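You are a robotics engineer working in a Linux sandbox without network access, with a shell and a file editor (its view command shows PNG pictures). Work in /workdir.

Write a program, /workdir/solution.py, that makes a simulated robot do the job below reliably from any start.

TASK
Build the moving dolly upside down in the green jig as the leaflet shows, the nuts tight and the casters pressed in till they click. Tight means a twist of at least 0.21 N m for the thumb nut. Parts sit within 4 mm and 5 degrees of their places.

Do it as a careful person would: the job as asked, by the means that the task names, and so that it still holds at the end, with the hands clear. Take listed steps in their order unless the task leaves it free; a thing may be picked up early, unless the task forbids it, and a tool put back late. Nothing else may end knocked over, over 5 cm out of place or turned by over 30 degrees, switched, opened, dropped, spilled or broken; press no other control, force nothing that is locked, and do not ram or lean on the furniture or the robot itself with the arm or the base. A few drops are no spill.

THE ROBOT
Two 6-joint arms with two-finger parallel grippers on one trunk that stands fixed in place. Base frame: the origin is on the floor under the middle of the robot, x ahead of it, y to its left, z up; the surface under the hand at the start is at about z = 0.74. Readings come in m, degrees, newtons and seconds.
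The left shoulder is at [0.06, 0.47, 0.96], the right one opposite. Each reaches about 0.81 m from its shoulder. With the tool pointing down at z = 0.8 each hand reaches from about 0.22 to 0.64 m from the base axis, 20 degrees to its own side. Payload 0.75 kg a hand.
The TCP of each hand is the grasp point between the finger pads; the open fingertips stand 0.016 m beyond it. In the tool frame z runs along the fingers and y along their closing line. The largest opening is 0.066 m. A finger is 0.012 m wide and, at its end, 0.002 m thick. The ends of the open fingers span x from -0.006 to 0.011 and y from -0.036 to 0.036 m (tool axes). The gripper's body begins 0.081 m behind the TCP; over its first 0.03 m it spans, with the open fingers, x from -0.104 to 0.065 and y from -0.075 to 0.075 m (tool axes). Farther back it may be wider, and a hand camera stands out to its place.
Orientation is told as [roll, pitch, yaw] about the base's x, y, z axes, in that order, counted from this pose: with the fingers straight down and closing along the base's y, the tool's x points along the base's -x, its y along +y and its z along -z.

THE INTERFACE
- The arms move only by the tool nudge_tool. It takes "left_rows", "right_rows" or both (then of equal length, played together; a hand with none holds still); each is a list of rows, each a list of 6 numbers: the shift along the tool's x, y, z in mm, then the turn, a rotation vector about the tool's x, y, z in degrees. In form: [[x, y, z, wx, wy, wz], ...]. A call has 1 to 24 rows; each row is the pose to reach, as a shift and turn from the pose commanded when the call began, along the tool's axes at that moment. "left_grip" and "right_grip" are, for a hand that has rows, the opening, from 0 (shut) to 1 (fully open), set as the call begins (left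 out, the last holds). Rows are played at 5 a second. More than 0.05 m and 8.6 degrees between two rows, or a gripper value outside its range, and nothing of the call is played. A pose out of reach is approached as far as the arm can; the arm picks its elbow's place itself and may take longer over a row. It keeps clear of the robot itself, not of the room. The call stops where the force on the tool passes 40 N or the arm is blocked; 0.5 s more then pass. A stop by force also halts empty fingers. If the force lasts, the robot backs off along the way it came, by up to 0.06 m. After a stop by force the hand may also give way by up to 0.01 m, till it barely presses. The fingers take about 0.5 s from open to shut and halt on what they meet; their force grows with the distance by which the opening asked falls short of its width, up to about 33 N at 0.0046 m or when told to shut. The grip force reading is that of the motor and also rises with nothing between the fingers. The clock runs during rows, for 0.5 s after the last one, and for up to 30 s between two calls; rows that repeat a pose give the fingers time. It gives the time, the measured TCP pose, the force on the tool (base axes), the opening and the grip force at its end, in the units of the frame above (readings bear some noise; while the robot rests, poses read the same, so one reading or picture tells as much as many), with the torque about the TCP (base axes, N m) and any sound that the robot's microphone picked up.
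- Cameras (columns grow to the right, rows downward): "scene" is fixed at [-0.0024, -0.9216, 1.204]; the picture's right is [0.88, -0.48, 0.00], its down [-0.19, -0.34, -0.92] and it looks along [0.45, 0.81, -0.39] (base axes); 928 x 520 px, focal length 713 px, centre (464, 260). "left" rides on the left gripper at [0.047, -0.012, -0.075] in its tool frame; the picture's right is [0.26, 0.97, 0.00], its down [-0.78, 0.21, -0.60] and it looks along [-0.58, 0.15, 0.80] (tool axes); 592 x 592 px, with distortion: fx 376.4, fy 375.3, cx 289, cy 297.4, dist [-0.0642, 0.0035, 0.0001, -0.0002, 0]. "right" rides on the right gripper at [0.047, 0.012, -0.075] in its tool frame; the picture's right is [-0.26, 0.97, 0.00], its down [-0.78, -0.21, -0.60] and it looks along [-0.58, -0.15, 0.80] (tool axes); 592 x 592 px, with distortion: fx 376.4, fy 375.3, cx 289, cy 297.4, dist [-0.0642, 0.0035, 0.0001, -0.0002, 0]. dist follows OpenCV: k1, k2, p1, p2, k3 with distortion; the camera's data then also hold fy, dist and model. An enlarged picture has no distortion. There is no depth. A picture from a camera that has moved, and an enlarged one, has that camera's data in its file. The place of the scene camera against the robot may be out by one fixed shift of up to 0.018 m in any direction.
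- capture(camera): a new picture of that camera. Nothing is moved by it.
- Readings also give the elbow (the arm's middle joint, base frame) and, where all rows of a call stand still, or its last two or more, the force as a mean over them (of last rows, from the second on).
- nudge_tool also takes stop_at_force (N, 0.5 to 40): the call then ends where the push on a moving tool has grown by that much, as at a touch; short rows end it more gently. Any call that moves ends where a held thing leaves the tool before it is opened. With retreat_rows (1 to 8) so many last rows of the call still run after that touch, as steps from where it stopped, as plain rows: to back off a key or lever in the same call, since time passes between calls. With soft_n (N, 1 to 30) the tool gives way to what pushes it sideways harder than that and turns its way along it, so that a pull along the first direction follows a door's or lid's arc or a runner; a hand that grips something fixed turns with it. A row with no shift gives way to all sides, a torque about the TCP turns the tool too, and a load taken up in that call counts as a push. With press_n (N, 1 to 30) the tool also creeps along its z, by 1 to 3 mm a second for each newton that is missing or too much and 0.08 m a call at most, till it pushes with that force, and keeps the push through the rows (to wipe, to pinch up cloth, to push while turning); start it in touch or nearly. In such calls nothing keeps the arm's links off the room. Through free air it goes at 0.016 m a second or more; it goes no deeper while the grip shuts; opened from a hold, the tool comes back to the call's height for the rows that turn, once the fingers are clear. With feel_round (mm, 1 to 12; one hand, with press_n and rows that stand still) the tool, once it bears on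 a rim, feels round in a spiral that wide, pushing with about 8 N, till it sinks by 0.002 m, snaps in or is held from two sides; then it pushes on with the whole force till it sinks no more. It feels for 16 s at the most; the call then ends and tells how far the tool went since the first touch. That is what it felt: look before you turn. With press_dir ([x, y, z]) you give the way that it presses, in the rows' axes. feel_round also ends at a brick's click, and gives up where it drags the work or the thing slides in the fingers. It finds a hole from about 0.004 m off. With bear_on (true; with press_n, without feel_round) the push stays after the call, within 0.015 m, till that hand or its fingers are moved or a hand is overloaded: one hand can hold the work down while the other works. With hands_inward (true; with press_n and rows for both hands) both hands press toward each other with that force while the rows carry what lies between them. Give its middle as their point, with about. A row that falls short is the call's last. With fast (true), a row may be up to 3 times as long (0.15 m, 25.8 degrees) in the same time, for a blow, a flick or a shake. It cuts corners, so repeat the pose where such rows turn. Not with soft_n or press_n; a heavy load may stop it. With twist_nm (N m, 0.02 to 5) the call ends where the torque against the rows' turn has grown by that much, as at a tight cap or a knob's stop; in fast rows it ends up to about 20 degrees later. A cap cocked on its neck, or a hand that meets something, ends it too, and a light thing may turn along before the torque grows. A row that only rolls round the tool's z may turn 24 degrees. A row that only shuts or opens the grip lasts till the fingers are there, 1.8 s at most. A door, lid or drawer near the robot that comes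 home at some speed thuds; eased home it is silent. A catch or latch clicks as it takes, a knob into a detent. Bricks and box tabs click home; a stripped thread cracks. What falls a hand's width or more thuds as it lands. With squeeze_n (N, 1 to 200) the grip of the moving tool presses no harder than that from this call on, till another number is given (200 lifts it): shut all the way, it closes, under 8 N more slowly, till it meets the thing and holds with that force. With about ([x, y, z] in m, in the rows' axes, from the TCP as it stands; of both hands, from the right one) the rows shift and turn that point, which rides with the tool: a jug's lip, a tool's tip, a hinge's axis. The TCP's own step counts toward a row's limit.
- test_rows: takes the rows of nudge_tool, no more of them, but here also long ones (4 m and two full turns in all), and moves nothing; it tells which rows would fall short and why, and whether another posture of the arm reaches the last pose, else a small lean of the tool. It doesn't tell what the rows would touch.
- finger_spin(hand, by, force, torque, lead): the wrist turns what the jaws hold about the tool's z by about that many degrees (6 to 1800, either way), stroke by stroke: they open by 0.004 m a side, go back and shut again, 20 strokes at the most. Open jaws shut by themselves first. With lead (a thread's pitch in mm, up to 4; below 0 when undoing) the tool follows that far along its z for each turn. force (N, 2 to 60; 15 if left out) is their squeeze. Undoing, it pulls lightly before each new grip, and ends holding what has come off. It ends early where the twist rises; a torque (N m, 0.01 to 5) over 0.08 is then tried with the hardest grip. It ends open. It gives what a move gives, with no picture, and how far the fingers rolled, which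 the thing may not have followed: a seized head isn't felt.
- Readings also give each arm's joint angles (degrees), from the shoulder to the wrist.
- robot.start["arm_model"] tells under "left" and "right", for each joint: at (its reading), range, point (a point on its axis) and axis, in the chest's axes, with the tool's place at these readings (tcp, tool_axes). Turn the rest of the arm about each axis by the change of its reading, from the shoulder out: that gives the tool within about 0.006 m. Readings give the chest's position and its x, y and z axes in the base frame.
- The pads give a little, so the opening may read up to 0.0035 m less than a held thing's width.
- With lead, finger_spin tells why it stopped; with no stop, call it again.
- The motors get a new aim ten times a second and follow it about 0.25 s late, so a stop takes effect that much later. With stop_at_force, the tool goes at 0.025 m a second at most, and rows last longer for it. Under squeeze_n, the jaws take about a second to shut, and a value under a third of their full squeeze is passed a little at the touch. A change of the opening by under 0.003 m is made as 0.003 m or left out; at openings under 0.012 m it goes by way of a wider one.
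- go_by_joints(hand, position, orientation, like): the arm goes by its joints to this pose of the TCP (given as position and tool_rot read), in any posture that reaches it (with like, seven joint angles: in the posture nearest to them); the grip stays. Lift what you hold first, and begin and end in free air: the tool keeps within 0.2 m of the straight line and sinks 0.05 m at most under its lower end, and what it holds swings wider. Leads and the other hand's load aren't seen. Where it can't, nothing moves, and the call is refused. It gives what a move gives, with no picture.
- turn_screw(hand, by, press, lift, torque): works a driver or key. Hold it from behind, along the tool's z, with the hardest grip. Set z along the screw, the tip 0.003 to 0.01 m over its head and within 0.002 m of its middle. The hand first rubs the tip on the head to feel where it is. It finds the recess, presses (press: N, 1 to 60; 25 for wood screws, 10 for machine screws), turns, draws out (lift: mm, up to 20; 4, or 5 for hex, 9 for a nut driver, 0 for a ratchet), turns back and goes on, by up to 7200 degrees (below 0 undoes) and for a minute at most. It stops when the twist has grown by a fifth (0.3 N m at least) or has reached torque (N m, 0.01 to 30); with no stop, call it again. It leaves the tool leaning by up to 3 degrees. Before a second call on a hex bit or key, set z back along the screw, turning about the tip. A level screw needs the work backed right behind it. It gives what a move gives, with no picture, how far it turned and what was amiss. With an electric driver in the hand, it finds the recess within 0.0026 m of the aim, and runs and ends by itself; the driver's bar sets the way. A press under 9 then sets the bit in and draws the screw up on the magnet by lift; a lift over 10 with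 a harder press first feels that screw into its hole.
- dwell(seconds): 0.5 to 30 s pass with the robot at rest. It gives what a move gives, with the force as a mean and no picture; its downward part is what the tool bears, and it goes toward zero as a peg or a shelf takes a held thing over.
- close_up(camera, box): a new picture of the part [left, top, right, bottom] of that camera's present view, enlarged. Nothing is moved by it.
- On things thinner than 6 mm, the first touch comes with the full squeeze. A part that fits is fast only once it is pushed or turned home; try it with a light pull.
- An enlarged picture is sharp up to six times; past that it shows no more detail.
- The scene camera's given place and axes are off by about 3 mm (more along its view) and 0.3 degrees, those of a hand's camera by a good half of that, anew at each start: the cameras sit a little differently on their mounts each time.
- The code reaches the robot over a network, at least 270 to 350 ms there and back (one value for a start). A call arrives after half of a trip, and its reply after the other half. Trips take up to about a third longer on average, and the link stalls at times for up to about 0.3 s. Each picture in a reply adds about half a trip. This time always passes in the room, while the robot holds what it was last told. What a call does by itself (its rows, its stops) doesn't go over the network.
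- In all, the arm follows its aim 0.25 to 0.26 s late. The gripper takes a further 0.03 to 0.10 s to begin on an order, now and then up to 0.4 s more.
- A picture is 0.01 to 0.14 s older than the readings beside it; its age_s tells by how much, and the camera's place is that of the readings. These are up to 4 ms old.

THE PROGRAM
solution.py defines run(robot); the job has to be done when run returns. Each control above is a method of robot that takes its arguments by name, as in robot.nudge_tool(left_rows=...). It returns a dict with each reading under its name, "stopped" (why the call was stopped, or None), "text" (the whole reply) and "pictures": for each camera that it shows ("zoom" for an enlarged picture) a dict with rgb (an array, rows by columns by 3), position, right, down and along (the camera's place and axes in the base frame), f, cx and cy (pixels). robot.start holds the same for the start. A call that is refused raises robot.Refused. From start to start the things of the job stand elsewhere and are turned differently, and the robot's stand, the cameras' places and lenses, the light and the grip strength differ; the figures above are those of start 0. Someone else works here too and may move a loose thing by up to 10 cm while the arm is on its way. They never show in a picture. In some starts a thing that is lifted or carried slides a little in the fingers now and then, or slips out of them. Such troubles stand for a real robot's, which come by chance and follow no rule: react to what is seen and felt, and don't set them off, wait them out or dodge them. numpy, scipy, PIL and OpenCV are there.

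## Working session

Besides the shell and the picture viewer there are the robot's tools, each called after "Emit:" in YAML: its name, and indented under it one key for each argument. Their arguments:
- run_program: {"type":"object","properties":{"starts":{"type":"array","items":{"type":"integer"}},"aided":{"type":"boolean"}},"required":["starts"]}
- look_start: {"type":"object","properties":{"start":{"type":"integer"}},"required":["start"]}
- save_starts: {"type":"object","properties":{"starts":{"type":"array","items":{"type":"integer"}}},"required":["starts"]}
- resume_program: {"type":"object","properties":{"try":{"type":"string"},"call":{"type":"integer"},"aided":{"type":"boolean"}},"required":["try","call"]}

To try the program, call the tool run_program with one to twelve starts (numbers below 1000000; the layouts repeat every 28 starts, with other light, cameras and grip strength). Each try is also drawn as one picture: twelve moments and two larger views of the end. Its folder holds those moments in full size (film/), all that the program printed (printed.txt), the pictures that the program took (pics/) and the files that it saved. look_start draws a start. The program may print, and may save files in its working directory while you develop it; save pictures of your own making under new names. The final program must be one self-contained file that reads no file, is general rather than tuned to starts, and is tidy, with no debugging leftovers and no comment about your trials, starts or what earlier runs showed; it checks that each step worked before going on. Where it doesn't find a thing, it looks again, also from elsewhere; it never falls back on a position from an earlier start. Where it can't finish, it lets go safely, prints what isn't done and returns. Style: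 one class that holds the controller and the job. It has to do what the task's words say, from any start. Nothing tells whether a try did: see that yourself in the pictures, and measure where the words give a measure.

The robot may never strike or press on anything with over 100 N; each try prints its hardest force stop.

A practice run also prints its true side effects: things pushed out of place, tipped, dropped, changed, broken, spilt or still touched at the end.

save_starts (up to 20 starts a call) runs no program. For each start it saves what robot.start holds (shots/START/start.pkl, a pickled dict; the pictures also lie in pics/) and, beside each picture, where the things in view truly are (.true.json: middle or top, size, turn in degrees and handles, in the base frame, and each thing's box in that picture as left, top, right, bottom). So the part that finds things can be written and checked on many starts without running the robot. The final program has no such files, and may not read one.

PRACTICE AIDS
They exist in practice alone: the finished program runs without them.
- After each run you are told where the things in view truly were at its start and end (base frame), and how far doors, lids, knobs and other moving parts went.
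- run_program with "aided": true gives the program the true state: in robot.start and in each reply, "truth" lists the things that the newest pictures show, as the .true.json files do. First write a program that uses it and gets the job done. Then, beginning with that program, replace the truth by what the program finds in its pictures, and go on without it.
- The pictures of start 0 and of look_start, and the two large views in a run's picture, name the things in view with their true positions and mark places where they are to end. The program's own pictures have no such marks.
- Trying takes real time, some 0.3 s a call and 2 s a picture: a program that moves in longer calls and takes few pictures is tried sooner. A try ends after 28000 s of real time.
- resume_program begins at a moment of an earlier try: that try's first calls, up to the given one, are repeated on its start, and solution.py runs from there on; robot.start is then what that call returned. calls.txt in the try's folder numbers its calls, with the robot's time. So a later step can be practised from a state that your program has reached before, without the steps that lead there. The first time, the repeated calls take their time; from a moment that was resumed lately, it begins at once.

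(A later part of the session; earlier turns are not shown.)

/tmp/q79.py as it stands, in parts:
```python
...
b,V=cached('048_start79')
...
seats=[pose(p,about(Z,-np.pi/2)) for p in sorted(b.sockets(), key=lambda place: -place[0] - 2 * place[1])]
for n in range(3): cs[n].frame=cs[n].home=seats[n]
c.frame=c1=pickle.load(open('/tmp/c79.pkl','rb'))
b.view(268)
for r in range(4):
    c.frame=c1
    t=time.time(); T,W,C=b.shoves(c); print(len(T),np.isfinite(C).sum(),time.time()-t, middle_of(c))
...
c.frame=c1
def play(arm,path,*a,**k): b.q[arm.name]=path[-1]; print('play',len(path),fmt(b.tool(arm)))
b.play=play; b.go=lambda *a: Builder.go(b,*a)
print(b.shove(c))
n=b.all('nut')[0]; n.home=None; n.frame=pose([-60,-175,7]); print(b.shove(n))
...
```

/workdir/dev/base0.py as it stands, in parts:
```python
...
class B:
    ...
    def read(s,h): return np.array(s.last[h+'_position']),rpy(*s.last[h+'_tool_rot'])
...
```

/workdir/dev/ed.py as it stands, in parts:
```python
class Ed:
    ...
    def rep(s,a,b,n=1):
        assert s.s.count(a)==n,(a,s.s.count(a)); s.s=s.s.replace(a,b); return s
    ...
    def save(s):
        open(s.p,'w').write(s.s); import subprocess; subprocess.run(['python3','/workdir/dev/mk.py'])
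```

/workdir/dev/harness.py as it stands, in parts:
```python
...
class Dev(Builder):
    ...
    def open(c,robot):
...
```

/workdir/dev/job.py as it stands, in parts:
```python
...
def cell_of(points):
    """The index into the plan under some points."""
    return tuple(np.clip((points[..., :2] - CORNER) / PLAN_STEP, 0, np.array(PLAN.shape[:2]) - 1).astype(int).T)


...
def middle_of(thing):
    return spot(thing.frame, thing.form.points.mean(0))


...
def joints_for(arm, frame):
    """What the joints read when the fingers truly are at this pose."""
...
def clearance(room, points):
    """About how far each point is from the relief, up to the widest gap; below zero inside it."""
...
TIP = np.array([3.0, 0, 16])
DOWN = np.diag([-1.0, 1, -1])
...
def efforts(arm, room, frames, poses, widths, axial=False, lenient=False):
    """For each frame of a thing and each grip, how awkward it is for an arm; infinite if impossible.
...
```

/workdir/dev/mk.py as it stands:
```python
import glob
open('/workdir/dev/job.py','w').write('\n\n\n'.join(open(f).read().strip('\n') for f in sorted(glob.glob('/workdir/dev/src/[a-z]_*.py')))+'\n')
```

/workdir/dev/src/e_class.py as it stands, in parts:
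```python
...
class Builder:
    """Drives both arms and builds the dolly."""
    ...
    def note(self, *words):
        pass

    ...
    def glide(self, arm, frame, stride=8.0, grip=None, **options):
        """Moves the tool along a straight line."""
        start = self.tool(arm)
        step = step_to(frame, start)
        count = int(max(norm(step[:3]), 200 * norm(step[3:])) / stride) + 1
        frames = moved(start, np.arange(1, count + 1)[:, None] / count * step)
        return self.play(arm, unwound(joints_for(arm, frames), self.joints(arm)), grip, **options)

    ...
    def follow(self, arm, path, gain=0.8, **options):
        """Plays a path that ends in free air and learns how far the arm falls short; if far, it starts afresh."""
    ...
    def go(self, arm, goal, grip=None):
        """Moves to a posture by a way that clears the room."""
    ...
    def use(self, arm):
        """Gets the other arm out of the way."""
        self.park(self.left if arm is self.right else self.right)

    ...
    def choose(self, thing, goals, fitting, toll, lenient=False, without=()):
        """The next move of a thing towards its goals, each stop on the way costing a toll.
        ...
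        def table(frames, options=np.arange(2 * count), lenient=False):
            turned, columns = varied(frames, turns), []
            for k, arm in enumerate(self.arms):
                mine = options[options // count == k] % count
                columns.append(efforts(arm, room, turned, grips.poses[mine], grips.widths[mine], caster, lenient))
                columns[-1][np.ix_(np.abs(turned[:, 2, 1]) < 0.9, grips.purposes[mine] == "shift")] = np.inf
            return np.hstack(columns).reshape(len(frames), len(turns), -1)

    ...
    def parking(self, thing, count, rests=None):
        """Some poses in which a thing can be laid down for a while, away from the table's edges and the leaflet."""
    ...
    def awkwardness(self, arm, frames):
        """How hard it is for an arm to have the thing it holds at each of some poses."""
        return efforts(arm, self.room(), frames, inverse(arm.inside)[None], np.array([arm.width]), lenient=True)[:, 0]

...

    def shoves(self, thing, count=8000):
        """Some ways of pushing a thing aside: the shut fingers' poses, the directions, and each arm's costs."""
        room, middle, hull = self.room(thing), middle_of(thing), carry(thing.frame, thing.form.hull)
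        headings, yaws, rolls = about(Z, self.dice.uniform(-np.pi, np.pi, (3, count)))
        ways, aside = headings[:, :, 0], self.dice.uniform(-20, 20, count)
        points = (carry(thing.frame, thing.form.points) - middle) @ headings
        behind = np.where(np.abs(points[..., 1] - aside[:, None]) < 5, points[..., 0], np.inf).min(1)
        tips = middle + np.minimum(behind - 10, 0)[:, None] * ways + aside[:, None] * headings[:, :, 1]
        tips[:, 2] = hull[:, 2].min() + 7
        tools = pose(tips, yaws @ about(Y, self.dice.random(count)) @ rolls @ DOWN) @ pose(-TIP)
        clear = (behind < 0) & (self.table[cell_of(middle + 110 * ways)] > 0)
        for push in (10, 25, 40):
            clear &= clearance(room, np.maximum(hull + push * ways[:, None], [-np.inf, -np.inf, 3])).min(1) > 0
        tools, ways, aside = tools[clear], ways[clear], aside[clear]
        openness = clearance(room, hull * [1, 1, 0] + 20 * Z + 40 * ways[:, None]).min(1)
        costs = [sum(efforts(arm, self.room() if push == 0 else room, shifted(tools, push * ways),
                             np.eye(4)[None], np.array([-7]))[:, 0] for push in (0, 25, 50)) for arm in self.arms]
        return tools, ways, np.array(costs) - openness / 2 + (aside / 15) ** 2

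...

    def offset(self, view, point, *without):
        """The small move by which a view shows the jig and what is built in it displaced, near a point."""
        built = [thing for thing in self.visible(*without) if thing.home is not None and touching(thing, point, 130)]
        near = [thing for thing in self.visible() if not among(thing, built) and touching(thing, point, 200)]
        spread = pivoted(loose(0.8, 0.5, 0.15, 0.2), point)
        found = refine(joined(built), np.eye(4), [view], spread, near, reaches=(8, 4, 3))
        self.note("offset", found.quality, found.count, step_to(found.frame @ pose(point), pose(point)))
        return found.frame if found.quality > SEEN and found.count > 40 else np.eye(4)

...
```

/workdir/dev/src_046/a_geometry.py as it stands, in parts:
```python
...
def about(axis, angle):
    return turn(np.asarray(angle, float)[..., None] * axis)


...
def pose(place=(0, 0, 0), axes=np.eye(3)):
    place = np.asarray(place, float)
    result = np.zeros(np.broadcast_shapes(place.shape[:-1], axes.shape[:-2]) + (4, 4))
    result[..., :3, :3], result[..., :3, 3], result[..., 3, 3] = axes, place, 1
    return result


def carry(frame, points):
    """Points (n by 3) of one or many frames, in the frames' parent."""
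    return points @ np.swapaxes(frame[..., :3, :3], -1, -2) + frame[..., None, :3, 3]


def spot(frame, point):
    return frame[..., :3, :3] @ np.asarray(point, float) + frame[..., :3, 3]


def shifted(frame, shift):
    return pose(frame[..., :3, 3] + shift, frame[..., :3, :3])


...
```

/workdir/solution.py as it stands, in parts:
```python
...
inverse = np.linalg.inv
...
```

```bash
cd /workdir/dev; grep -n "normals" src/a_geometry.py | tail -3; cat > /tmp/e4.py <<'E'
from ed import Ed
import re
s=open('src/e_class.py').read()
a=s.index('    def shoves(self'); b=s.index('    def offset(self, view')
s=s[:a]+'''    def shoves(self, thing):
        """Some ways of pushing a thing into the open: the shut fingers' first poses, the directions and the costs."""
        room, middle, hull = self.room(thing), middle_of(thing), carry(thing.frame, thing.form.hull)
        chosen = self.dice.integers(len(thing.form.points), size=2000)
        touches, normals = carry(thing.frame, thing.form.points[chosen]), thing.form.normals[chosen]
        ways = about(Z, self.dice.uniform(-np.pi, np.pi, len(chosen)))[:, :, 0]
        good = ((ways @ thing.frame[:3, :3] * normals).sum(1) < -0.5) & (touches[:, 2] > 7)
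        good &= self.table[cell_of(middle + 110 * ways)] > 0
        for push in (10, 25, 40):
            good &= clearance(room, np.maximum(hull + push * ways[:, None], [-np.inf, -np.inf, 3])).min(1) > 0
        touches, ways = touches[good], ways[good]
        openness = clearance(room, hull * [1, 1, 0] + 20 * Z + 40 * ways[:, None]).min(1)
        costs = (np.cross(touches - middle, ways)[:, 2] / 15) ** 2 - openness / 2
        touches, ways, costs = (np.repeat(column, 120, axis=0) for column in (touches, ways, costs))
        yaws, rolls = about(Z, self.dice.uniform(-np.pi, np.pi, (2, len(ways))))
        axes = yaws @ about(Y, self.dice.random(len(ways))) @ rolls @ DOWN
        return pose(touches - 16 * ways, axes) @ pose(3 * Z - TIP), ways, costs

    def shove(self, thing):
        """Pushes a caster or a nut that no grip can reach out into the open. Returns whether it did."""
        if thing.kind not in ("caster", "nut"):
            return False
        tools, ways, costs = self.shoves(thing)
        costs = np.tile(costs, (2, 1))
        for arm, cost in zip(self.arms, costs):
            for push in (0, 28, 56):
                room, left = self.room(thing) if push else self.room(), np.isfinite(cost)
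                there = shifted(tools[left], push * ways[left])
                cost[left] += efforts(arm, room, there, np.eye(4)[None], np.array([-7]))[:, 0]
        self.note("shove", costs.shape, np.isfinite(costs).sum(), costs.min(initial=np.inf))
        if not np.isfinite(costs).any():
            return False
        side, best = np.unravel_index(costs.argmin(), costs.shape)
        arm, tool, way = self.arms[side], tools[best], ways[best]
        self.use(arm)
        self.go(arm, joints_for(arm, shifted(tool, 60 * Z)), 0)
        for heights in ([54, 48, 42, 36], [30, 24, 18, 12], [8, 4, 0]):
            self.follow(arm, joints_for(arm, shifted(tool, np.outer(heights, Z))))
        for step in (56 * way, 42 * way, 42 * way + 60 * Z):
            self.glide(arm, shifted(tool, step), 4)
        thing.frame, thing.score = shifted(thing.frame, 40 * way), 0.0
        return True

'''+s[b:]
open('src/e_class.py','w').write(s)
E
PYTHONPATH=. python3 /tmp/e4.py; python3 mk.py; cd ..; python3 - <<'E'
s=open('/tmp/q79.py').read()
a=s.index('for r in range(4):'); b=s.index('c.frame=c1\ndef play')
s=s[:a]+s[b:]
s=s.replace("print('play',len(path),fmt(b.tool(arm)))","print('play',len(path),spot(b.tool(arm),TIP).round(),b.tool(arm)[:3,2].round(2)) if len(path)>10 else 0")
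s=s.replace("print(b.shove(c))","for r in range(4):\n    c.frame=c1; t=time.time(); print(b.shove(c),time.time()-t); b.choose(c,seats[3][None],True,5)")
open('/tmp/q79.py','w').write(s)
E
python3 /tmp/q79.py | grep -v follow
```

```text
165:    points, normals, colours = [], [], []
174:        normals.append(normal[bare])
179:    return SimpleNamespace(bodies=bodies, edges=edges, points=np.vstack(points), normals=np.vstack(normals),
shove (2, 14160) 49 -6.83
play 20 [ 100. -173.   98.] [-0.12  0.66 -0.74]
play 14 [ 154. -188.   38.] [-0.12  0.66 -0.74]
play 15 [ 140. -184.   98.] [-0.12  0.66 -0.74]
True 3.898772716522217
plans inf 12.37 False 0
shove (2, 12000) 55 -7.62
play 23 [ 137. -146.   85.] [ 0.04  0.01 -1.  ]
play 15 [ 150. -201.   25.] [ 0.04  0.01 -1.  ]
play 15 [ 146. -187.   85.] [ 0.04  0.01 -1.  ]
True 2.225489854812622
plans inf 10.19 False 0
shove (2, 15720) 77 -7.62
play 14 [ 159. -204.   40.] [ 0.06  0.1  -0.99]
play 15 [ 152. -192.  100.] [ 0.06  0.1  -0.99]
True 1.7526986598968506
plans inf 8.54 False 0
shove (2, 14280) 62 -7.49
play 45 [ 114. -159.  105.] [-0.14  0.61 -0.78]
play 14 [ 157. -194.   45.] [-0.14  0.61 -0.78]
play 15 [ 146. -186.  105.] [-0.14  0.61 -0.78]
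True 1.9183027744293213
plans inf 8.53 False 0
shove (2, 9240) 266 -9.07
play 14 [ -34. -173.   65.] [-0.08  0.   -1.  ]
play 15 [ -82. -201.    5.] [-0.08  0.   -1.  ]
play 15 [ -70. -194.   65.] [-0.08  0.   -1.  ]
True
shove (2, 0) 0 inf
False
shove (2, 0) 0 inf
False
```

```bash
cd /workdir/dev; cat > /tmp/e5.py <<'E'
from ed import Ed
Ed('e_class.py').rep('[:, 2] / 15) ** 2 - openness / 2','[:, 2] / 15) ** 2 + (touches[:, 2] / 25) ** 2 - openness / 2').save()
E
PYTHONPATH=. python3 /tmp/e5.py; python3 mk.py; cd ..; (python3 /tmp/q79.py | grep -v "follow\|play") ; sed -i 's/for mode in (.new.,.old.):/H=b.holes(c); P=b.parking(c,300)\nfor mode in ("new","old"):/; /^    H=b.holes/d' /tmp/q91.py; python3 /tmp/q91.py | grep -v "^ "; cp dev/sol_full.py solution.py; timeout 280 python3 dev/dry.py 131.4 2>&1 | tail -5; python3 dev/final.py /workdir/solution.py; diff dev/clean_046.py solution.py; python3 -m pyflakes solution.py; awk 'length>120' solution.py
```

```text
shove (2, 14160) 49 -4.22
True 2.217045545578003
plans inf 12.37 False 0
shove (2, 12000) 55 -6.41
True 1.5810821056365967
plans inf 10.19 False 0
shove (2, 15720) 77 -4.80
True 1.502363681793213
plans inf 10.51 False 0
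shove (2, 14280) 62 -3.86
True 1.8551290035247803
plans inf 8.53 False 0
shove (2, 9240) 266 -8.96
True
shove (2, 0) 0 inf
False
shove (2, 0) 0 inf
False
<-102.7 -359.8 57.3 | 149.3 37.5 100.4> <-97.6 -359.6 13.1 | -60.8 17.7 -142.0>
play 10 [[  36.   16.  152.  -98.   44. -168.]
96 [inf inf inf]
300 [0. 0. 0.]
play 70 [[  36.   15.  152.  -98.   44. -166.]
play 35 [[  36.   15.  152.  -98.   44. -166.]
play 66 [[  36.   15.  152.  -98.   44. -166.]
96 [inf inf inf]
300 [0. 0. 0.]
play 69 [[  36.   15.  152.  -98.   44. -166.]
play 35 [[  36.   15.  152.  -98.   44. -166.]
play 66 [[  36.   15.  152.  -98.   44. -166.]
  1489 c38 fetch caster right <4.2 0.0 33.3 | 180.0 10.0 180.0> 27.00 <-78.0 -142.0 51.0 | 0.0 0.0 -90.0>
  1529 c38 DONE caster
  1554 c39 MARK press_casters
The dolly is built.
Maximum res 203.248
2419 lines; 0 over 120
913a914,918
> def unwound(joints, like):
>     """The same postures, told with each joint within half a turn of other postures."""
>     return like + (joints - like + np.pi) % (2 * np.pi) - np.pi
> 
> 
1332c1337
<         return self.play(arm, joints_for(arm, frames), grip, **options)
---
>         return self.play(arm, unwound(joints_for(arm, frames), self.joints(arm)), grip, **options)
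1379,1380c1384,1385
<         count = int(np.abs(goal - start).max() / rad(2)) + 3
<         line = tool_frame(arm, np.linspace(start, goal, count))
---
>         postures = np.linspace(start, goal, int(np.abs(goal - start).max() / rad(2)) + 3)
>         line = tool_frame(arm, postures)
1386c1391
<         bulge = np.sin(np.linspace(0, np.pi, count))[:, None].clip(0) ** 0.5 * inward
---
>         bulge = np.sin(np.linspace(0, np.pi, len(line)))[:, None].clip(0) ** 0.5 * inward
1391c1396
<             way = np.r_[[start], np.clip(joints_for(arm, high), LOWEST, HIGHEST), [goal]]
---
>             way = np.r_[[start], np.clip(unwound(joints_for(arm, high), postures), LOWEST, HIGHEST), [goal]]
1925c1930
<             if not move and self.free(thing, goals, fitting):
---
>             if not move and (self.free(thing, goals, fitting) or fitting and thing.setbacks > 1 and self.shove(thing)):
1985a1991,2032
>     def shoves(self, thing):
>         """Some ways of pushing a thing into the open: the shut fingers' first poses, the directions and the costs."""
>         room, middle, hull = self.room(thing), middle_of(thing), carry(thing.frame, thing.form.hull)
>         chosen = self.dice.integers(len(thing.form.points), size=2000)
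>         touches, normals = carry(thing.frame, thing.form.points[chosen]), thing.form.normals[chosen]
>         ways = about(Z, self.dice.uniform(-np.pi, np.pi, len(chosen)))[:, :, 0]
>         good = ((ways @ thing.frame[:3, :3] * normals).sum(1) < -0.5) & (touches[:, 2] > 7)
>         good &= self.table[cell_of(middle + 110 * ways)] > 0
>         for push in (10, 25, 40):
>             good &= clearance(room, np.maximum(hull + push * ways[:, None], [-np.inf, -np.inf, 3])).min(1) > 0
>         touches, ways = touches[good], ways[good]
>         openness = clearance(room, hull * [1, 1, 0] + 20 * Z + 40 * ways[:, None]).min(1)
>         costs = (np.cross(touches - middle, ways)[:, 2] / 15) ** 2 + (touches[:, 2] / 25) ** 2 - openness / 2
>         touches, ways, costs = (np.repeat(column, 120, axis=0) for column in (touches, ways, costs))
>         yaws, rolls = about(Z, self.dice.uniform(-np.pi, np.pi, (2, len(ways))))
>         axes = yaws @ about(Y, self.dice.random(len(ways))) @ rolls @ DOWN
>         return pose(touches - 16 * ways, axes) @ pose(3 * Z - TIP), ways, costs
> 
>     def shove(self, thing):
>         """Pushes a caster or a nut that no grip can reach out into the open. Returns whether it did."""
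>         if thing.kind not in ("caster", "nut"):
>             return False
>         tools, ways, costs = self.shoves(thing)
>         costs = np.tile(costs, (2, 1))
>         for arm, cost in zip(self.arms, costs):
>             for push in (0, 28, 56):
>                 room, left = self.room(thing) if push else self.room(), np.isfinite(cost)
>                 there = shifted(tools[left], push * ways[left])
>                 cost[left] += efforts(arm, room, there, np.eye(4)[None], np.array([-7]))[:, 0]
>         if not np.isfinite(costs).any():
>             return False
>         side, best = np.unravel_index(costs.argmin(), costs.shape)
>         arm, tool, way = self.arms[side], tools[best], ways[best]
>         self.use(arm)
>         self.go(arm, joints_for(arm, shifted(tool, 60 * Z)), 0)
>         for heights in ([54, 48, 42, 36], [30, 24, 18, 12], [8, 4, 0]):
>             self.follow(arm, joints_for(arm, shifted(tool, np.outer(heights, Z))))
>         for step in (56 * way, 42 * way, 42 * way + 60 * Z):
>             self.glide(arm, shifted(tool, step), 4)
>         thing.frame, thing.score = shifted(thing.frame, 40 * way), 0.0
>         return True
> 
2068a2116,2126
>     def abandon(self, arm):
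>         """Lowers what a hand still holds until it all but touches something, and lets it go."""
>         for _ in range(20):
>             if not arm.held:
>                 return
>             gap = self.gaps(arm, self.tool(arm)[None], self.opening(arm))[0]
>             if gap < 3:
>                 self.let_go(arm)
>             else:
>                 self.glide(arm, shifted(self.tool(arm), -gap * Z), 5)
> 
2352c2410
<             for step in (self.withdraw, self.withdraw, self.park):
---
>             for step in (self.withdraw, self.withdraw, self.abandon, self.park):
python3.13: No module named pyflakes
```

```bash
cd /workdir; python3 - <<'E'
s=open('/tmp/q91.py').read()
s=s[:s.index('H=b.holes')]+'''
P=b.parking(c,600); cost=b.awkwardness(arm,P); P=P[np.isfinite(cost)][:40]
b.play=lambda *a,**k: None
for mode in ("new","old"):
    if mode=='old': Builder.go.__globals__['unwound']=lambda j,l:j
    bad=0
    for G in P:
        try: Builder.go(b,arm,joints_for(arm,shifted(G,32*Z)@inverse(arm.inside)))
        except Trouble as t: bad+=1
    print(mode,bad,len(P))
'''
open('/tmp/q91b.py','w').write(s)
E
python3 /tmp/q91b.py | tail -2; grep -n "self.glide" dev/src/e_class.py | sed -n 1,40p | cut -c1-150; python3 -c "import ast;ast.parse(open('solution.py').read())"; cp solution.py dev/clean_049.py; cp -r dev/src dev/src_049
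```

```text
new 0 12
old 7 12
170:            self.glide(arm, tool_frame(arm, path[-1]), 4)
655:            self.glide(arm, shifted(tool, high * up))
659:        self.glide(arm, shifted(tool, 30 * (Z if thing.kind == "caster" else up)), 5)
715:        self.glide(arm, shifted(tool, (low + 25) * up))
724:            self.glide(arm, goal @ inverse(arm.inside), 2)
852:            self.glide(arm, shifted(tool, step), 4)
904:        self.glide(arm, shifted(goal, -1.5 * Z) @ inverse(arm.inside), 4)
912:            self.glide(arm, shifted(goal, max(height - 8, -1.5) * Z) @ inverse(arm.inside), 4)
914:                self.glide(arm, shifted(goal, -1.5 * Z) @ inverse(arm.inside), 4)
925:            self.glide(arm, shifted(self.tool(arm), np.clip(140 - spot(self.tool(arm), TIP)[2], 0, 45) * Z), 5)
940:            self.glide(arm, exits[free.argmax()])
951:                self.glide(arm, shifted(self.tool(arm), -gap * Z), 5)
1128:        self.glide(arm, shifted(self.tool(arm), 30 * Z))
1141:        self.glide(arm, seen @ inverse(arm.inside), 3)
```

Emit:
run_program:
  starts: [79,91,96,97,98,99,100,101,102,103,104,105]

```text
start 79: the program ran to its end; ended at 2018 s after 902 calls; force stops 0; side effects: none; picture: runs/050_start79/film.png
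truly, at the start (base frame, m): middle slat middle [0.655, -0.106, 0.759], turned -2.0 degrees; carpeted rail middle [0.459, -0.313, 0.767], turned -90.0 degrees; long board middle [0.469, 0.14, 0.749], turned 7.0 degrees; carpeted rail middle [0.42, 0.348, 0.767], turned -89.0 degrees; long board middle [0.478, 0.231, 0.749], turned -2.0 degrees; washer middle [0.36, -0.493, 0.757], turned -90.0 degrees; washer middle [0.42, -0.493, 0.757], turned -90.0 degrees; washer middle [0.48, -0.493, 0.757], turned -90.0 degrees; washer middle [0.54, -0.493, 0.757], turned -90.0 degrees; thumb nut middle [0.563, -0.456, 0.747], turned 32.0 degrees; caster middle [0.544, -0.265, 0.759], turned 15.0 degrees; thumb nut middle [0.582, -0.544, 0.747], turned -167.0 degrees; caster middle [0.312, -0.292, 0.755], turned 6.0 degrees; thumb nut middle [0.285, -0.47, 0.747], turned 153.0 degrees; caster middle [0.648, -0.337, 0.755], turned -125.0 degrees; thumb nut middle [0.613, -0.251, 0.747], turned 173.0 degrees
truly, at the end (base frame, m): middle slat middle [0.445, -0.077, 0.771], turned 90.0 degrees; carpeted rail middle [0.446, -0.177, 0.779], turned -90.0 degrees; long board middle [0.523, -0.077, 0.783], turned -89.0 degrees; carpeted rail middle [0.444, 0.023, 0.779], turned 90.0 degrees; long board middle [0.368, -0.077, 0.783], turned -90.0 degrees; washer middle [0.366, 0.022, 0.793], turned -180.0 degrees; washer middle [0.368, -0.177, 0.793], turned 16.0 degrees; washer middle [0.522, 0.023, 0.793], turned -91.0 degrees; thumb nut middle [0.524, -0.177, 0.801], turned 31.0 degrees; caster middle [0.369, -0.223, 0.808], turned -90.0 degrees; thumb nut middle [0.368, -0.177, 0.801], turned -149.0 degrees; caster middle [0.52, 0.061, 0.808], turned -90.0 degrees; thumb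 nut middle [0.366, 0.023, 0.801], turned 68.0 degrees; caster middle [0.366, 0.061, 0.808], turned -90.0 degrees; thumb nut middle [0.522, 0.022, 0.801], turned 94.0 degrees; caster middle [0.525, -0.223, 0.808], turned -90.0 degrees
Setback with a caster: no arm can take the caster where it has to go.
Setback with a caster: no arm can take the caster where it has to go.
Setback with a caster: the caster was hemmed in.
The dolly is built.

start 91: the program ran to its end; ended at 1955 s after 882 calls; force stops 0; side effects: none; picture: runs/050_start91/film.png
truly, at the start (base frame, m): middle slat middle [0.596, -0.033, 0.759], turned 2.0 degrees; carpeted rail middle [0.375, -0.302, 0.767], turned -83.0 degrees; long board middle [0.433, 0.144, 0.749], turned 3.0 degrees; carpeted rail middle [0.5, 0.34, 0.767], turned 87.0 degrees; long board middle [0.551, 0.252, 0.749], turned 2.0 degrees; washer middle [0.376, -0.497, 0.753], turned -97.0 degrees; washer middle [0.42, -0.493, 0.757], turned -90.0 degrees; washer middle [0.48, -0.493, 0.757], turned -90.0 degrees; washer middle [0.54, -0.493, 0.757], turned -90.0 degrees; thumb nut middle [0.561, -0.454, 0.747], turned -36.0 degrees; caster middle [0.306, -0.507, 0.756], turned 158.0 degrees; thumb nut middle [0.455, -0.46, 0.747], turned 100.0 degrees; caster middle [0.554, -0.262, 0.755], turned 69.0 degrees; thumb nut middle [0.57, -0.529, 0.747], turned 174.0 degrees; caster middle [0.351, -0.45, 0.76], turned -141.0 degrees; thumb nut middle [0.559, -0.33, 0.747], turned 60.0 degrees
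truly, at the end (base frame, m): middle slat middle [0.445, -0.077, 0.771], turned -90.0 degrees; carpeted rail middle [0.445, -0.177, 0.779], turned -90.0 degrees; long board middle [0.522, -0.078, 0.783], turned -90.0 degrees; carpeted rail middle [0.444, 0.022, 0.779], turned -91.0 degrees; long board middle [0.366, -0.076, 0.783], turned -90.0 degrees; washer middle [0.366, -0.176, 0.793], turned -83.0 degrees; washer middle [0.366, 0.023, 0.793], turned -126.0 degrees; washer middle [0.522, -0.178, 0.793], turned -90.0 degrees; washer middle [0.522, 0.022, 0.793], turned -103.0 degrees; thumb nut middle [0.523, -0.177, 0.801], turned -37.0 degrees; caster middle [0.366, -0.222, 0.808], turned -91.0 degrees; thumb nut middle [0.366, 0.023, 0.801], turned -147.0 degrees; caster middle [0.521, 0.06, 0.808], turned -90.0 degrees; thumb nut middle [0.367, -0.177, 0.801], turned -149.0 degrees; caster middle [0.366, 0.062, 0.808], turned -90.0 degrees; thumb nut middle [0.522, 0.022, 0.801], turned 103.0 degrees
Setback with a board: the left arm was stopped: stopped in row 1 (left hand): the held thing left the tool; the commanded pose is now the measured one.
The dolly is built.

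start 96: the program ran to its end; ended at 1975 s after 892 calls; force stops 0; side effects: none; picture: runs/050_start96/film.png
truly, at the start (base frame, m): middle slat middle [0.627, -0.082, 0.759], turned 0.0 degrees; carpeted rail middle [0.405, -0.306, 0.767], turned -90.0 degrees; long board middle [0.453, 0.141, 0.749], turned 2.0 degrees; carpeted rail middle [0.447, 0.378, 0.767], turned -94.0 degrees; long board middle [0.455, 0.265, 0.749], turned 2.0 degrees; washer middle [0.36, -0.493, 0.757], turned -90.0 degrees; washer middle [0.42, -0.493, 0.757], turned -90.0 degrees; washer middle [0.48, -0.493, 0.757], turned -90.0 degrees; washer middle [0.541, -0.492, 0.757], turned -93.0 degrees; thumb nut middle [0.64, -0.367, 0.747], turned 55.0 degrees; caster middle [0.289, -0.132, 0.755], turned -16.0 degrees; thumb nut middle [0.65, -0.31, 0.747], turned -115.0 degrees; caster middle [0.274, -0.388, 0.755], turned 133.0 degrees; thumb nut middle [0.656, -0.515, 0.747], turned 115.0 degrees; caster middle [0.555, -0.342, 0.755], turned 42.0 degrees; thumb nut middle [0.621, -0.454, 0.747], turned -65.0 degrees
truly, at the end (base frame, m): middle slat middle [0.445, -0.077, 0.771], turned 90.0 degrees; carpeted rail middle [0.445, -0.177, 0.779], turned -90.0 degrees; long board middle [0.523, -0.077, 0.783], turned -89.0 degrees; carpeted rail middle [0.444, 0.023, 0.779], turned 90.0 degrees; long board middle [0.367, -0.076, 0.783], turned 90.0 degrees; washer middle [0.366, 0.023, 0.793], turned 103.0 degrees; washer middle [0.367, -0.176, 0.793], turned -9.0 degrees; washer middle [0.523, -0.177, 0.793], turned -11.0 degrees; washer middle [0.522, 0.023, 0.793], turned 88.0 degrees; thumb nut middle [0.366, 0.023, 0.801], turned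 102.0 degrees; caster middle [0.521, 0.062, 0.808], turned -89.0 degrees; thumb nut middle [0.522, 0.023, 0.801], turned -158.0 degrees; caster middle [0.525, -0.222, 0.808], turned -90.0 degrees; thumb nut middle [0.367, -0.177, 0.801], turned 171.0 degrees; caster middle [0.367, 0.062, 0.808], turned -90.0 degrees; thumb nut middle [0.523, -0.177, 0.801], turned -41.0 degrees
The dolly is built.

start 97: the program ran to its end; ended at 1074 s after 515 calls; force stops 0; side effects: none; picture: runs/050_start97/film.png
truly, at the start (base frame, m): middle slat middle [0.617, -0.112, 0.759], turned 1.0 degrees; carpeted rail middle [0.403, -0.299, 0.767], turned -92.0 degrees; long board middle [0.448, 0.128, 0.749], turned 0.0 degrees; carpeted rail middle [0.436, 0.31, 0.767], turned -83.0 degrees; long board middle [0.502, 0.223, 0.749], turned -2.0 degrees; washer middle [0.36, -0.493, 0.757], turned -90.0 degrees; washer middle [0.42, -0.493, 0.757], turned -90.0 degrees; washer middle [0.462, -0.493, 0.753], turned -96.0 degrees; washer middle [0.54, -0.493, 0.757], turned -88.0 degrees; thumb nut middle [0.618, -0.457, 0.747], turned -90.0 degrees; caster middle [0.299, -0.137, 0.755], turned -37.0 degrees; thumb nut middle [0.579, -0.282, 0.747], turned -76.0 degrees; caster middle [0.561, -0.355, 0.755], turned 75.0 degrees; thumb nut middle [0.378, -0.453, 0.747], turned 60.0 degrees; caster middle [0.256, -0.454, 0.755], turned 18.0 degrees; thumb nut middle [0.684, -0.336, 0.747], turned -66.0 degrees
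truly, at the end (base frame, m): middle slat middle [0.446, -0.077, 0.771], turned 90.0 degrees; carpeted rail middle [0.446, -0.177, 0.779], turned -90.0 degrees; long board middle [0.524, -0.078, 0.783], turned -90.0 degrees; carpeted rail middle [0.446, 0.023, 0.779], turned 90.0 degrees; long board middle [0.369, -0.076, 0.783], turned -90.0 degrees; washer middle [0.368, 0.023, 0.793], turned 179.0 degrees; washer middle [0.523, -0.177, 0.793], turned 24.0 degrees; washer middle [0.524, 0.023, 0.793], turned 111.0 degrees; washer middle [0.486, -0.032, 0.753], turned 21.0 degrees; thumb nut middle [0.618, -0.457, 0.747], turned -90.0 degrees; caster middle [0.299, -0.137, 0.755], turned -37.0 degrees; thumb nut middle [0.579, -0.282, 0.747], turned -76.0 degrees; caster middle [0.561, -0.355, 0.755], turned 75.0 degrees; thumb nut middle [0.378, -0.453, 0.747], turned 60.0 degrees; caster middle [0.256, -0.454, 0.755], turned 18.0 degrees; thumb nut middle [0.684, -0.336, 0.747], turned -66.0 degrees
Setback with a rail: the left arm was stopped: stopped in row 7 (left hand): the held thing left the tool; the commanded pose is now the measured one.
Setback with a rail: the rail is not where it was.
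Setback with a rail: the left arm was stopped: stopped in row 11 (left hand): the held thing left the tool; the commanded pose is now the measured one.
Setback with a washer: the washer does not go in.
Setback with a washer: the left arm was stopped: stopped in row 8 (left hand): the held thing left the tool; the commanded pose is now the measured one.
Setback with a washer: no arm can take the washer where it has to go.
Setback with a washer: no arm can take the washer where it has to go.
Setback with a washer: no arm can take the washer where it has to go.
Setback with a washer: no arm can take the washer where it has to go.
Setback with a washer: no arm can take the washer where it has to go.
Setback with a washer: no arm can take the washer where it has to go.
Setback with a washer: no arm can take the washer where it has to go.
Setback with a washer: no arm can take the washer where it has to go.
Setback with a washer: no arm can take the washer where it has to go.
Setback with a washer: no arm can take the washer where it has to go.
Stopped: no arm can take the washer where it has to go. Not done: the washers; the nuts; the casters.

start 98: the program ran to its end; ended at 2010 s after 857 calls; force stops 0; side effects: none; picture: runs/050_start98/film.png
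truly, at the start (base frame, m): middle slat middle [0.615, -0.063, 0.759], turned 1.0 degrees; carpeted rail middle [0.391, -0.295, 0.767], turned -100.0 degrees; long board middle [0.444, 0.142, 0.749], turned -1.0 degrees; carpeted rail middle [0.394, 0.342, 0.767], turned -80.0 degrees; long board middle [0.579, 0.227, 0.749], turned 0.0 degrees; washer middle [0.36, -0.492, 0.759], turned -90.0 degrees; washer middle [0.415, -0.49, 0.759], turned -106.0 degrees; washer middle [0.464, -0.495, 0.753], turned -93.0 degrees; washer middle [0.54, -0.493, 0.757], turned -90.0 degrees; thumb nut middle [0.567, -0.307, 0.747], turned -116.0 degrees; caster middle [0.292, -0.182, 0.755], turned 149.0 degrees; thumb nut middle [0.603, -0.242, 0.747], turned 147.0 degrees; caster middle [0.682, -0.38, 0.755], turned -121.0 degrees; thumb nut middle [0.732, -0.461, 0.747], turned 100.0 degrees; caster middle [0.5, -0.439, 0.755], turned 49.0 degrees; thumb nut middle [0.654, -0.467, 0.747], turned 1.0 degrees
truly, at the end (base frame, m): middle slat middle [0.445, -0.077, 0.771], turned 90.0 degrees; carpeted rail middle [0.446, -0.177, 0.779], turned -90.0 degrees; long board middle [0.523, -0.077, 0.783], turned -89.0 degrees; carpeted rail middle [0.445, 0.022, 0.779], turned 90.0 degrees; long board middle [0.367, -0.077, 0.783], turned -89.0 degrees; washer middle [0.368, -0.177, 0.793], turned -85.0 degrees; washer middle [0.367, 0.022, 0.793], turned 99.0 degrees; washer middle [0.522, 0.022, 0.793], turned -107.0 degrees; thumb nut middle [0.367, 0.023, 0.801], turned -77.0 degrees; caster middle [0.521, 0.061, 0.808], turned -90.0 degrees; thumb nut middle [0.523, 0.022, 0.801], turned 93.0 degrees; caster middle [0.369, -0.222, 0.808], turned -91.0 degrees;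 thumb nut middle [0.368, -0.177, 0.801], turned 177.0 degrees; caster middle [0.525, -0.223, 0.808], turned -90.0 degrees; thumb nut middle [0.524, -0.178, 0.801], turned 35.0 degrees; caster middle [0.366, 0.062, 0.808], turned -90.0 degrees
The dolly is built.

start 99: the program ran to its end; ended at 2072 s after 914 calls; force stops 0; side effects: none; picture: runs/050_start99/film.png
truly, at the start (base frame, m): middle slat middle [0.661, -0.096, 0.759], turned 1.0 degrees; carpeted rail middle [0.46, -0.261, 0.767], turned -90.0 degrees; long board middle [0.486, 0.226, 0.749], turned 2.0 degrees; carpeted rail middle [0.435, 0.414, 0.767], turned -110.0 degrees; long board middle [0.524, 0.301, 0.749], turned 180.0 degrees; washer middle [0.41, -0.443, 0.757], turned -90.0 degrees; washer middle [0.47, -0.443, 0.757], turned -90.0 degrees; washer middle [0.548, -0.445, 0.753], turned -85.0 degrees; washer middle [0.59, -0.443, 0.757], turned -90.0 degrees; thumb nut middle [0.76, -0.44, 0.747], turned 16.0 degrees; caster middle [0.372, -0.373, 0.776], turned 37.0 degrees; thumb nut middle [0.351, -0.434, 0.747], turned -52.0 degrees; caster middle [0.347, -0.117, 0.755], turned -47.0 degrees; thumb nut middle [0.664, -0.253, 0.747], turned -72.0 degrees; caster middle [0.546, -0.393, 0.755], turned 48.0 degrees; thumb nut middle [0.762, -0.383, 0.747], turned 18.0 degrees
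truly, at the end (base frame, m): middle slat middle [0.495, -0.028, 0.771], turned -89.0 degrees; carpeted rail middle [0.496, -0.127, 0.779], turned -90.0 degrees; long board middle [0.573, -0.027, 0.783], turned 90.0 degrees; carpeted rail middle [0.495, 0.072, 0.779], turned 90.0 degrees; long board middle [0.417, -0.029, 0.783], turned -90.0 degrees; washer middle [0.417, 0.071, 0.793], turned -145.0 degrees; washer middle [0.574, -0.127, 0.793], turned -37.0 degrees; washer middle [0.572, 0.072, 0.793], turned -108.0 degrees; thumb nut middle [0.418, -0.128, 0.801], turned -2.0 degrees; caster middle [0.416, 0.109, 0.808], turned -90.0 degrees; thumb nut middle [0.417, 0.072, 0.801], turned 175.0 degrees; caster middle [0.572, 0.111, 0.808], turned -89.0 degrees; thumb nut middle [0.573, 0.072, 0.801], turned -80.0 degrees; caster middle [0.417, -0.175, 0.808], turned -90.0 degrees; thumb nut middle [0.574, -0.127, 0.801], turned -7.0 degrees; caster middle [0.574, -0.173, 0.808], turned -90.0 degrees
The dolly is built.

start 100: the program ran to its end; ended at 1781 s after 776 calls; force stops 0; side effects: none; picture: runs/050_start100/film.png
truly, at the start (base frame, m): middle slat middle [0.62, -0.102, 0.759], turned -6.0 degrees; carpeted rail middle [0.387, -0.291, 0.767], turned -91.0 degrees; long board middle [0.482, 0.132, 0.749], turned 3.0 degrees; carpeted rail middle [0.398, 0.349, 0.767], turned -90.0 degrees; long board middle [0.584, 0.237, 0.749], turned -170.0 degrees; washer middle [0.36, -0.493, 0.757], turned -90.0 degrees; washer middle [0.42, -0.493, 0.757], turned -90.0 degrees; washer middle [0.48, -0.493, 0.757], turned -90.0 degrees; washer middle [0.54, -0.493, 0.757], turned -85.0 degrees; thumb nut middle [0.29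, -0.16, 0.747], turned -29.0 degrees; caster middle [0.624, -0.396, 0.755], turned -25.0 degrees; thumb nut middle [0.644, -0.462, 0.747], turned 8.0 degrees; caster middle [0.4, -0.356, 0.759], turned 26.0 degrees; thumb nut middle [0.326, -0.456, 0.747], turned 58.0 degrees; caster middle [0.618, -0.292, 0.755], turned -51.0 degrees; thumb nut middle [0.535, -0.331, 0.747], turned -128.0 degrees
truly, at the end (base frame, m): middle slat middle [0.445, -0.078, 0.771], turned -90.0 degrees; carpeted rail middle [0.446, -0.177, 0.779], turned -90.0 degrees; long board middle [0.523, -0.077, 0.783], turned -89.0 degrees; carpeted rail middle [0.445, 0.023, 0.779], turned 90.0 degrees; long board middle [0.368, -0.078, 0.783], turned 91.0 degrees; washer middle [0.368, -0.176, 0.793], turned -14.0 degrees; washer middle [0.522, 0.022, 0.793], turned -84.0 degrees; thumb nut middle [0.523, 0.022, 0.801], turned -48.0 degrees; caster middle [0.525, -0.223, 0.808], turned -90.0 degrees; thumb nut middle [0.524, -0.177, 0.801], turned 32.0 degrees; caster middle [0.366, 0.061, 0.808], turned -90.0 degrees; thumb nut middle [0.368, -0.177, 0.801], turned 68.0 degrees; caster middle [0.521, 0.061, 0.808], turned -90.0 degrees; thumb nut middle [0.367, 0.023, 0.801], turned -78.0 degrees; caster middle [0.369, -0.223, 0.808], turned -91.0 degrees; candle middle [0.335, 0.532, 0.777], turned -90.0 degrees
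Setback with a rail: the rail is not where it was.
The dolly is built.

start 101: the program ran to its end; ended at 2124 s after 930 calls; force stops 0; side effects: none; picture: runs/050_start101/film.png
truly, at the start (base frame, m): middle slat middle [0.611, -0.095, 0.759], turned 0.0 degrees; carpeted rail middle [0.383, -0.299, 0.767], turned -90.0 degrees; long board middle [0.484, 0.129, 0.749], turned -4.0 degrees; carpeted rail middle [0.55, 0.315, 0.767], turned -91.0 degrees; long board middle [0.473, 0.232, 0.749], turned 2.0 degrees; washer middle [0.376, -0.493, 0.753], turned -78.0 degrees; washer middle [0.42, -0.493, 0.757], turned -90.0 degrees; washer middle [0.48, -0.493, 0.757], turned -90.0 degrees; washer middle [0.54, -0.493, 0.757], turned -90.0 degrees; thumb nut middle [0.301, -0.235, 0.747], turned -178.0 degrees; caster middle [0.669, -0.395, 0.755], turned -35.0 degrees; thumb nut middle [0.472, -0.457, 0.747], turned 32.0 degrees; caster middle [0.27, -0.404, 0.755], turned -44.0 degrees; thumb nut middle [0.618, -0.5, 0.747], turned -82.0 degrees; caster middle [0.505, -0.311, 0.759], turned 13.0 degrees; thumb nut middle [0.618, -0.293, 0.747], turned 178.0 degrees
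truly, at the end (base frame, m): middle slat middle [0.446, -0.077, 0.771], turned -90.0 degrees; carpeted rail middle [0.446, -0.177, 0.779], turned -90.0 degrees; long board middle [0.523, -0.077, 0.783], turned -89.0 degrees; carpeted rail middle [0.444, 0.023, 0.779], turned 90.0 degrees; long board middle [0.368, -0.076, 0.783], turned -90.0 degrees; washer middle [0.366, 0.023, 0.793], turned 19.0 degrees; washer middle [0.368, -0.176, 0.793], turned -89.0 degrees; washer middle [0.522, 0.023, 0.793], turned -91.0 degrees; thumb nut middle [0.522, 0.022, 0.801], turned -111.0 degrees; caster middle [0.521, 0.061, 0.808], turned -89.0 degrees; caster middle [0.367, 0.062, 0.808], turned -90.0 degrees; thumb nut middle [0.368, -0.177, 0.801], turned -75.0 degrees; thumb nut middle [0.366, 0.023, 0.801], turned -39.0 degrees; caster middle [0.525, -0.222, 0.808], turned -90.0 degrees; fourth dolly wheel middle [0.525, -0.235, 0.833], turned to 41.4 degrees (shut 0.0, open 360.0); vane middle [0.59, 0.523, 0.763], turned -90.0 degrees
truly, parts that move: fourth dolly wheel turns from 0 (shut) to 360 (open) degrees: 41.4 at the start, 41.4 to 41.4 on the way, 41.4 at the end
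Setback with a caster: the caster was hemmed in.
Setback with a caster: the caster cannot be cleared away.
Setback with a slat: the slat cannot be cleared away.
Setback with a caster: the caster was hemmed in.
Setback with a caster: the caster was hemmed in.
The dolly is built.

start 102: the program ran to its end; ended at 2118 s after 922 calls; force stops 0; side effects: none; picture: runs/050_start102/film.png
truly, at the start (base frame, m): middle slat middle [0.621, -0.078, 0.759], turned 0.0 degrees; carpeted rail middle [0.396, -0.299, 0.767], turned -100.0 degrees; long board middle [0.471, 0.145, 0.749], turned 0.0 degrees; carpeted rail middle [0.47, 0.312, 0.767], turned -79.0 degrees; long board middle [0.45, 0.212, 0.749], turned 0.0 degrees; washer middle [0.36, -0.493, 0.757], turned -90.0 degrees; washer middle [0.42, -0.493, 0.757], turned -90.0 degrees; washer middle [0.48, -0.493, 0.757], turned -90.0 degrees; washer middle [0.523, -0.489, 0.753], turned -86.0 degrees; thumb nut middle [0.603, -0.283, 0.747], turned -27.0 degrees; caster middle [0.304, -0.471, 0.755], turned -113.0 degrees; thumb nut middle [0.589, -0.337, 0.747], turned -144.0 degrees; caster middle [0.288, -0.401, 0.755], turned 177.0 degrees; thumb nut middle [0.6, -0.225, 0.747], turned 141.0 degrees; caster middle [0.693, -0.341, 0.755], turned 71.0 degrees; thumb nut middle [0.606, -0.454, 0.747], turned 92.0 degrees
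truly, at the end (base frame, m): middle slat middle [0.445, -0.077, 0.771], turned 90.0 degrees; carpeted rail middle [0.445, -0.178, 0.779], turned -90.0 degrees; long board middle [0.523, -0.078, 0.783], turned -89.0 degrees; carpeted rail middle [0.445, 0.022, 0.779], turned 90.0 degrees; long board middle [0.367, -0.076, 0.783], turned 91.0 degrees; washer middle [0.367, 0.023, 0.793], turned 152.0 degrees; washer middle [0.368, -0.177, 0.793], turned -76.0 degrees; washer middle [0.524, -0.178, 0.793], turned -14.0 degrees; washer middle [0.522, 0.022, 0.793], turned 143.0 degrees; thumb nut middle [0.367, 0.023, 0.801], turned -1.0 degrees; caster middle [0.369, -0.222, 0.808], turned -90.0 degrees; thumb nut middle [0.523, -0.178, 0.801], turned -169.0 degrees; caster middle [0.366, 0.062, 0.808], turned -90.0 degrees; thumb nut middle [0.523, 0.022, 0.801], turned 60.0 degrees; caster middle [0.521, 0.06, 0.808], turned -90.0 degrees; thumb nut middle [0.367, -0.177, 0.801], turned 99.0 degrees
Setback with a board: the left arm was stopped: stopped in row 7 (left hand): the held thing left the tool; the commanded pose is now the measured one.
Setback with a board: the right arm was stopped: stopped in row 8 (right hand): the held thing left the tool; the commanded pose is now the measured one.
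Setback with a caster: the caster is not where it was.
The dolly is built.

start 103: the program ran to its end; ended at 2093 s after 920 calls; force stops 0; side effects: none; picture: runs/050_start103/film.png
truly, at the start (base frame, m): middle slat middle [0.613, -0.099, 0.759], turned -3.0 degrees; carpeted rail middle [0.405, -0.304, 0.767], turned -89.0 degrees; long board middle [0.557, 0.134, 0.749], turned -2.0 degrees; carpeted rail middle [0.465, 0.364, 0.767], turned -119.0 degrees; long board middle [0.474, 0.229, 0.749], turned -1.0 degrees; washer middle [0.36, -0.492, 0.757], turned -90.0 degrees; washer middle [0.42, -0.492, 0.757], turned -90.0 degrees; washer middle [0.464, -0.496, 0.753], turned -95.0 degrees; washer middle [0.54, -0.492, 0.757], turned -90.0 degrees; thumb nut middle [0.711, -0.493, 0.747], turned -95.0 degrees; caster middle [0.292, -0.213, 0.755], turned -22.0 degrees; thumb nut middle [0.66, -0.374, 0.747], turned -70.0 degrees; caster middle [0.287, -0.375, 0.755], turned 167.0 degrees; thumb nut middle [0.461, -0.456, 0.747], turned 68.0 degrees; caster middle [0.443, -0.211, 0.771], turned 79.0 degrees; thumb nut middle [0.733, -0.426, 0.747], turned -52.0 degrees
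truly, at the end (base frame, m): middle slat middle [0.445, -0.077, 0.771], turned -91.0 degrees; carpeted rail middle [0.445, -0.177, 0.779], turned -90.0 degrees; long board middle [0.522, -0.078, 0.783], turned -89.0 degrees; carpeted rail middle [0.444, 0.022, 0.779], turned 90.0 degrees; long board middle [0.367, -0.076, 0.783], turned -90.0 degrees; washer middle [0.366, 0.023, 0.793], turned -166.0 degrees; washer middle [0.367, -0.177, 0.793], turned -36.0 degrees; washer middle [0.523, -0.178, 0.793], turned 18.0 degrees; washer middle [0.522, 0.022, 0.793], turned -93.0 degrees; thumb nut middle [0.367, -0.177, 0.801], turned -117.0 degrees; caster middle [0.521, 0.06, 0.808], turned -90.0 degrees; thumb nut middle [0.522, 0.022, 0.801], turned -154.0 degrees; caster middle [0.367, -0.222, 0.808], turned -90.0 degrees; thumb nut middle [0.366, 0.023, 0.801], turned 142.0 degrees; caster middle [0.524, -0.224, 0.808], turned -90.0 degrees; thumb nut middle [0.523, -0.177, 0.801], turned -111.0 degrees
Setback with a caster: the caster is not seen in the fingers.
Setback with a caster: the left arm was stopped: stopped in row 15 (left hand): the held thing left the tool; the commanded pose is now the measured one.
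Setback with a caster: the right arm was stopped: stopped in row 5 (right hand): the held thing left the tool; the commanded pose is now the measured one.
The dolly is built.

start 104: the program ran to its end; ended at 1848 s after 830 calls; force stops 0; side effects: none; picture: runs/050_start104/film.png
truly, at the start (base frame, m): middle slat middle [0.613, -0.081, 0.759], turned -2.0 degrees; carpeted rail middle [0.402, -0.322, 0.767], turned -93.0 degrees; long board middle [0.431, 0.131, 0.749], turned 3.0 degrees; carpeted rail middle [0.498, 0.315, 0.767], turned -101.0 degrees; long board middle [0.469, 0.216, 0.749], turned 2.0 degrees; washer middle [0.36, -0.493, 0.757], turned -90.0 degrees; washer middle [0.42, -0.493, 0.757], turned -90.0 degrees; washer middle [0.48, -0.493, 0.757], turned -90.0 degrees; washer middle [0.54, -0.493, 0.757], turned -90.0 degrees; thumb nut middle [0.617, -0.259, 0.747], turned -141.0 degrees; caster middle [0.302, -0.494, 0.755], turned 166.0 degrees; thumb nut middle [0.687, -0.372, 0.747], turned 45.0 degrees; caster middle [0.29, -0.234, 0.757], turned 130.0 degrees; thumb nut middle [0.55, -0.283, 0.747], turned -123.0 degrees; caster middle [0.489, -0.449, 0.756], turned 36.0 degrees; thumb nut middle [0.667, -0.448, 0.747], turned 71.0 degrees
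truly, at the end (base frame, m): middle slat middle [0.445, -0.077, 0.771], turned 90.0 degrees; carpeted rail middle [0.446, -0.177, 0.779], turned -90.0 degrees; long board middle [0.523, -0.077, 0.783], turned 91.0 degrees; carpeted rail middle [0.444, 0.022, 0.779], turned 90.0 degrees; long board middle [0.367, -0.077, 0.783], turned 90.0 degrees; washer middle [0.366, 0.023, 0.793], turned 120.0 degrees; washer middle [0.368, -0.177, 0.793], turned -75.0 degrees; washer middle [0.524, -0.178, 0.793], turned 31.0 degrees; washer middle [0.522, 0.022, 0.793], turned -161.0 degrees; thumb nut middle [0.522, 0.022, 0.801], turned 166.0 degrees; caster middle [0.525, -0.223, 0.808], turned -90.0 degrees; thumb nut middle [0.524, -0.177, 0.801], turned 28.0 degrees; caster middle [0.521, 0.061, 0.808], turned -89.0 degrees; thumb nut middle [0.366, 0.023, 0.801], turned -110.0 degrees; caster middle [0.368, -0.223, 0.808], turned -90.0 degrees; thumb nut middle [0.368, -0.177, 0.801], turned 65.0 degrees
The dolly is built.

start 105: the program ran to its end; ended at 1852 s after 822 calls; force stops 0; side effects: none; picture: runs/050_start105/film.png
truly, at the start (base frame, m): middle slat middle [0.619, -0.107, 0.759], turned -2.0 degrees; carpeted rail middle [0.375, -0.319, 0.767], turned -95.0 degrees; long board middle [0.445, 0.145, 0.749], turned -3.0 degrees; carpeted rail middle [0.483, 0.318, 0.767], turned -91.0 degrees; long board middle [0.534, 0.23, 0.749], turned 1.0 degrees; washer middle [0.36, -0.493, 0.757], turned -90.0 degrees; washer middle [0.42, -0.493, 0.757], turned -90.0 degrees; washer middle [0.48, -0.493, 0.757], turned -90.0 degrees; washer middle [0.54, -0.493, 0.757], turned -90.0 degrees; thumb nut middle [0.289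, -0.236, 0.747], turned 42.0 degrees; caster middle [0.679, -0.478, 0.755], turned 21.0 degrees; thumb nut middle [0.516, -0.303, 0.747], turned 109.0 degrees; caster middle [0.603, -0.476, 0.755], turned -17.0 degrees; thumb nut middle [0.622, -0.398, 0.747], turned 87.0 degrees; caster middle [0.699, -0.378, 0.755], turned -31.0 degrees; thumb nut middle [0.478, -0.45, 0.747], turned 10.0 degrees
truly, at the end (base frame, m): middle slat middle [0.445, -0.077, 0.771], turned -90.0 degrees; carpeted rail middle [0.446, -0.177, 0.779], turned -90.0 degrees; long board middle [0.523, -0.077, 0.783], turned -89.0 degrees; carpeted rail middle [0.444, 0.022, 0.779], turned 90.0 degrees; long board middle [0.367, -0.076, 0.783], turned -90.0 degrees; washer middle [0.366, 0.023, 0.793], turned -108.0 degrees; washer middle [0.368, -0.177, 0.793], turned -90.0 degrees; washer middle [0.522, 0.023, 0.793], turned -90.0 degrees; thumb nut middle [0.366, 0.023, 0.801], turned 106.0 degrees; caster middle [0.367, -0.222, 0.808], turned -90.0 degrees; thumb nut middle [0.522, 0.022, 0.801], turned 131.0 degrees; caster middle [0.525, -0.223, 0.808], turned -90.0 degrees; thumb nut middle [0.524, -0.177, 0.801], turned 102.0 degrees; caster middle [0.367, 0.062, 0.808], turned -90.0 degrees; thumb nut middle [0.368, -0.177, 0.801], turned -3.0 degrees; caster middle [0.521, 0.061, 0.808], turned -90.0 degrees
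Setback with a rail: the rail is not where it was.
The dolly is built.
```

```bash
cd /workdir; cmp solution.py runs/050_start105/solution.py && echo "solution = the one that ran"; python3 - <<'E'
import cv2,numpy as np
ims=[]
for s in (79,91,96,97,98,99,100,101,102,103,104,105):
    im=cv2.imread(f'runs/050_start{s}/film.png')[700:930,170:470]
    im=cv2.resize(im,None,fx=1.5,fy=1.5,interpolation=cv2.INTER_CUBIC); cv2.putText(im,str(s),(5,30),0,1,(0,255,0),2); ims.append(im)
cv2.imwrite('m.png',np.vstack([np.hstack(ims[i:i+4]) for i in (0,4,8)]))
E
ls runs/050_start96/film | tail -4
```

```text
solution = the one that ran
08_1110s.png
09_1369s.png
10_1685s.png
11_1975s.png
```

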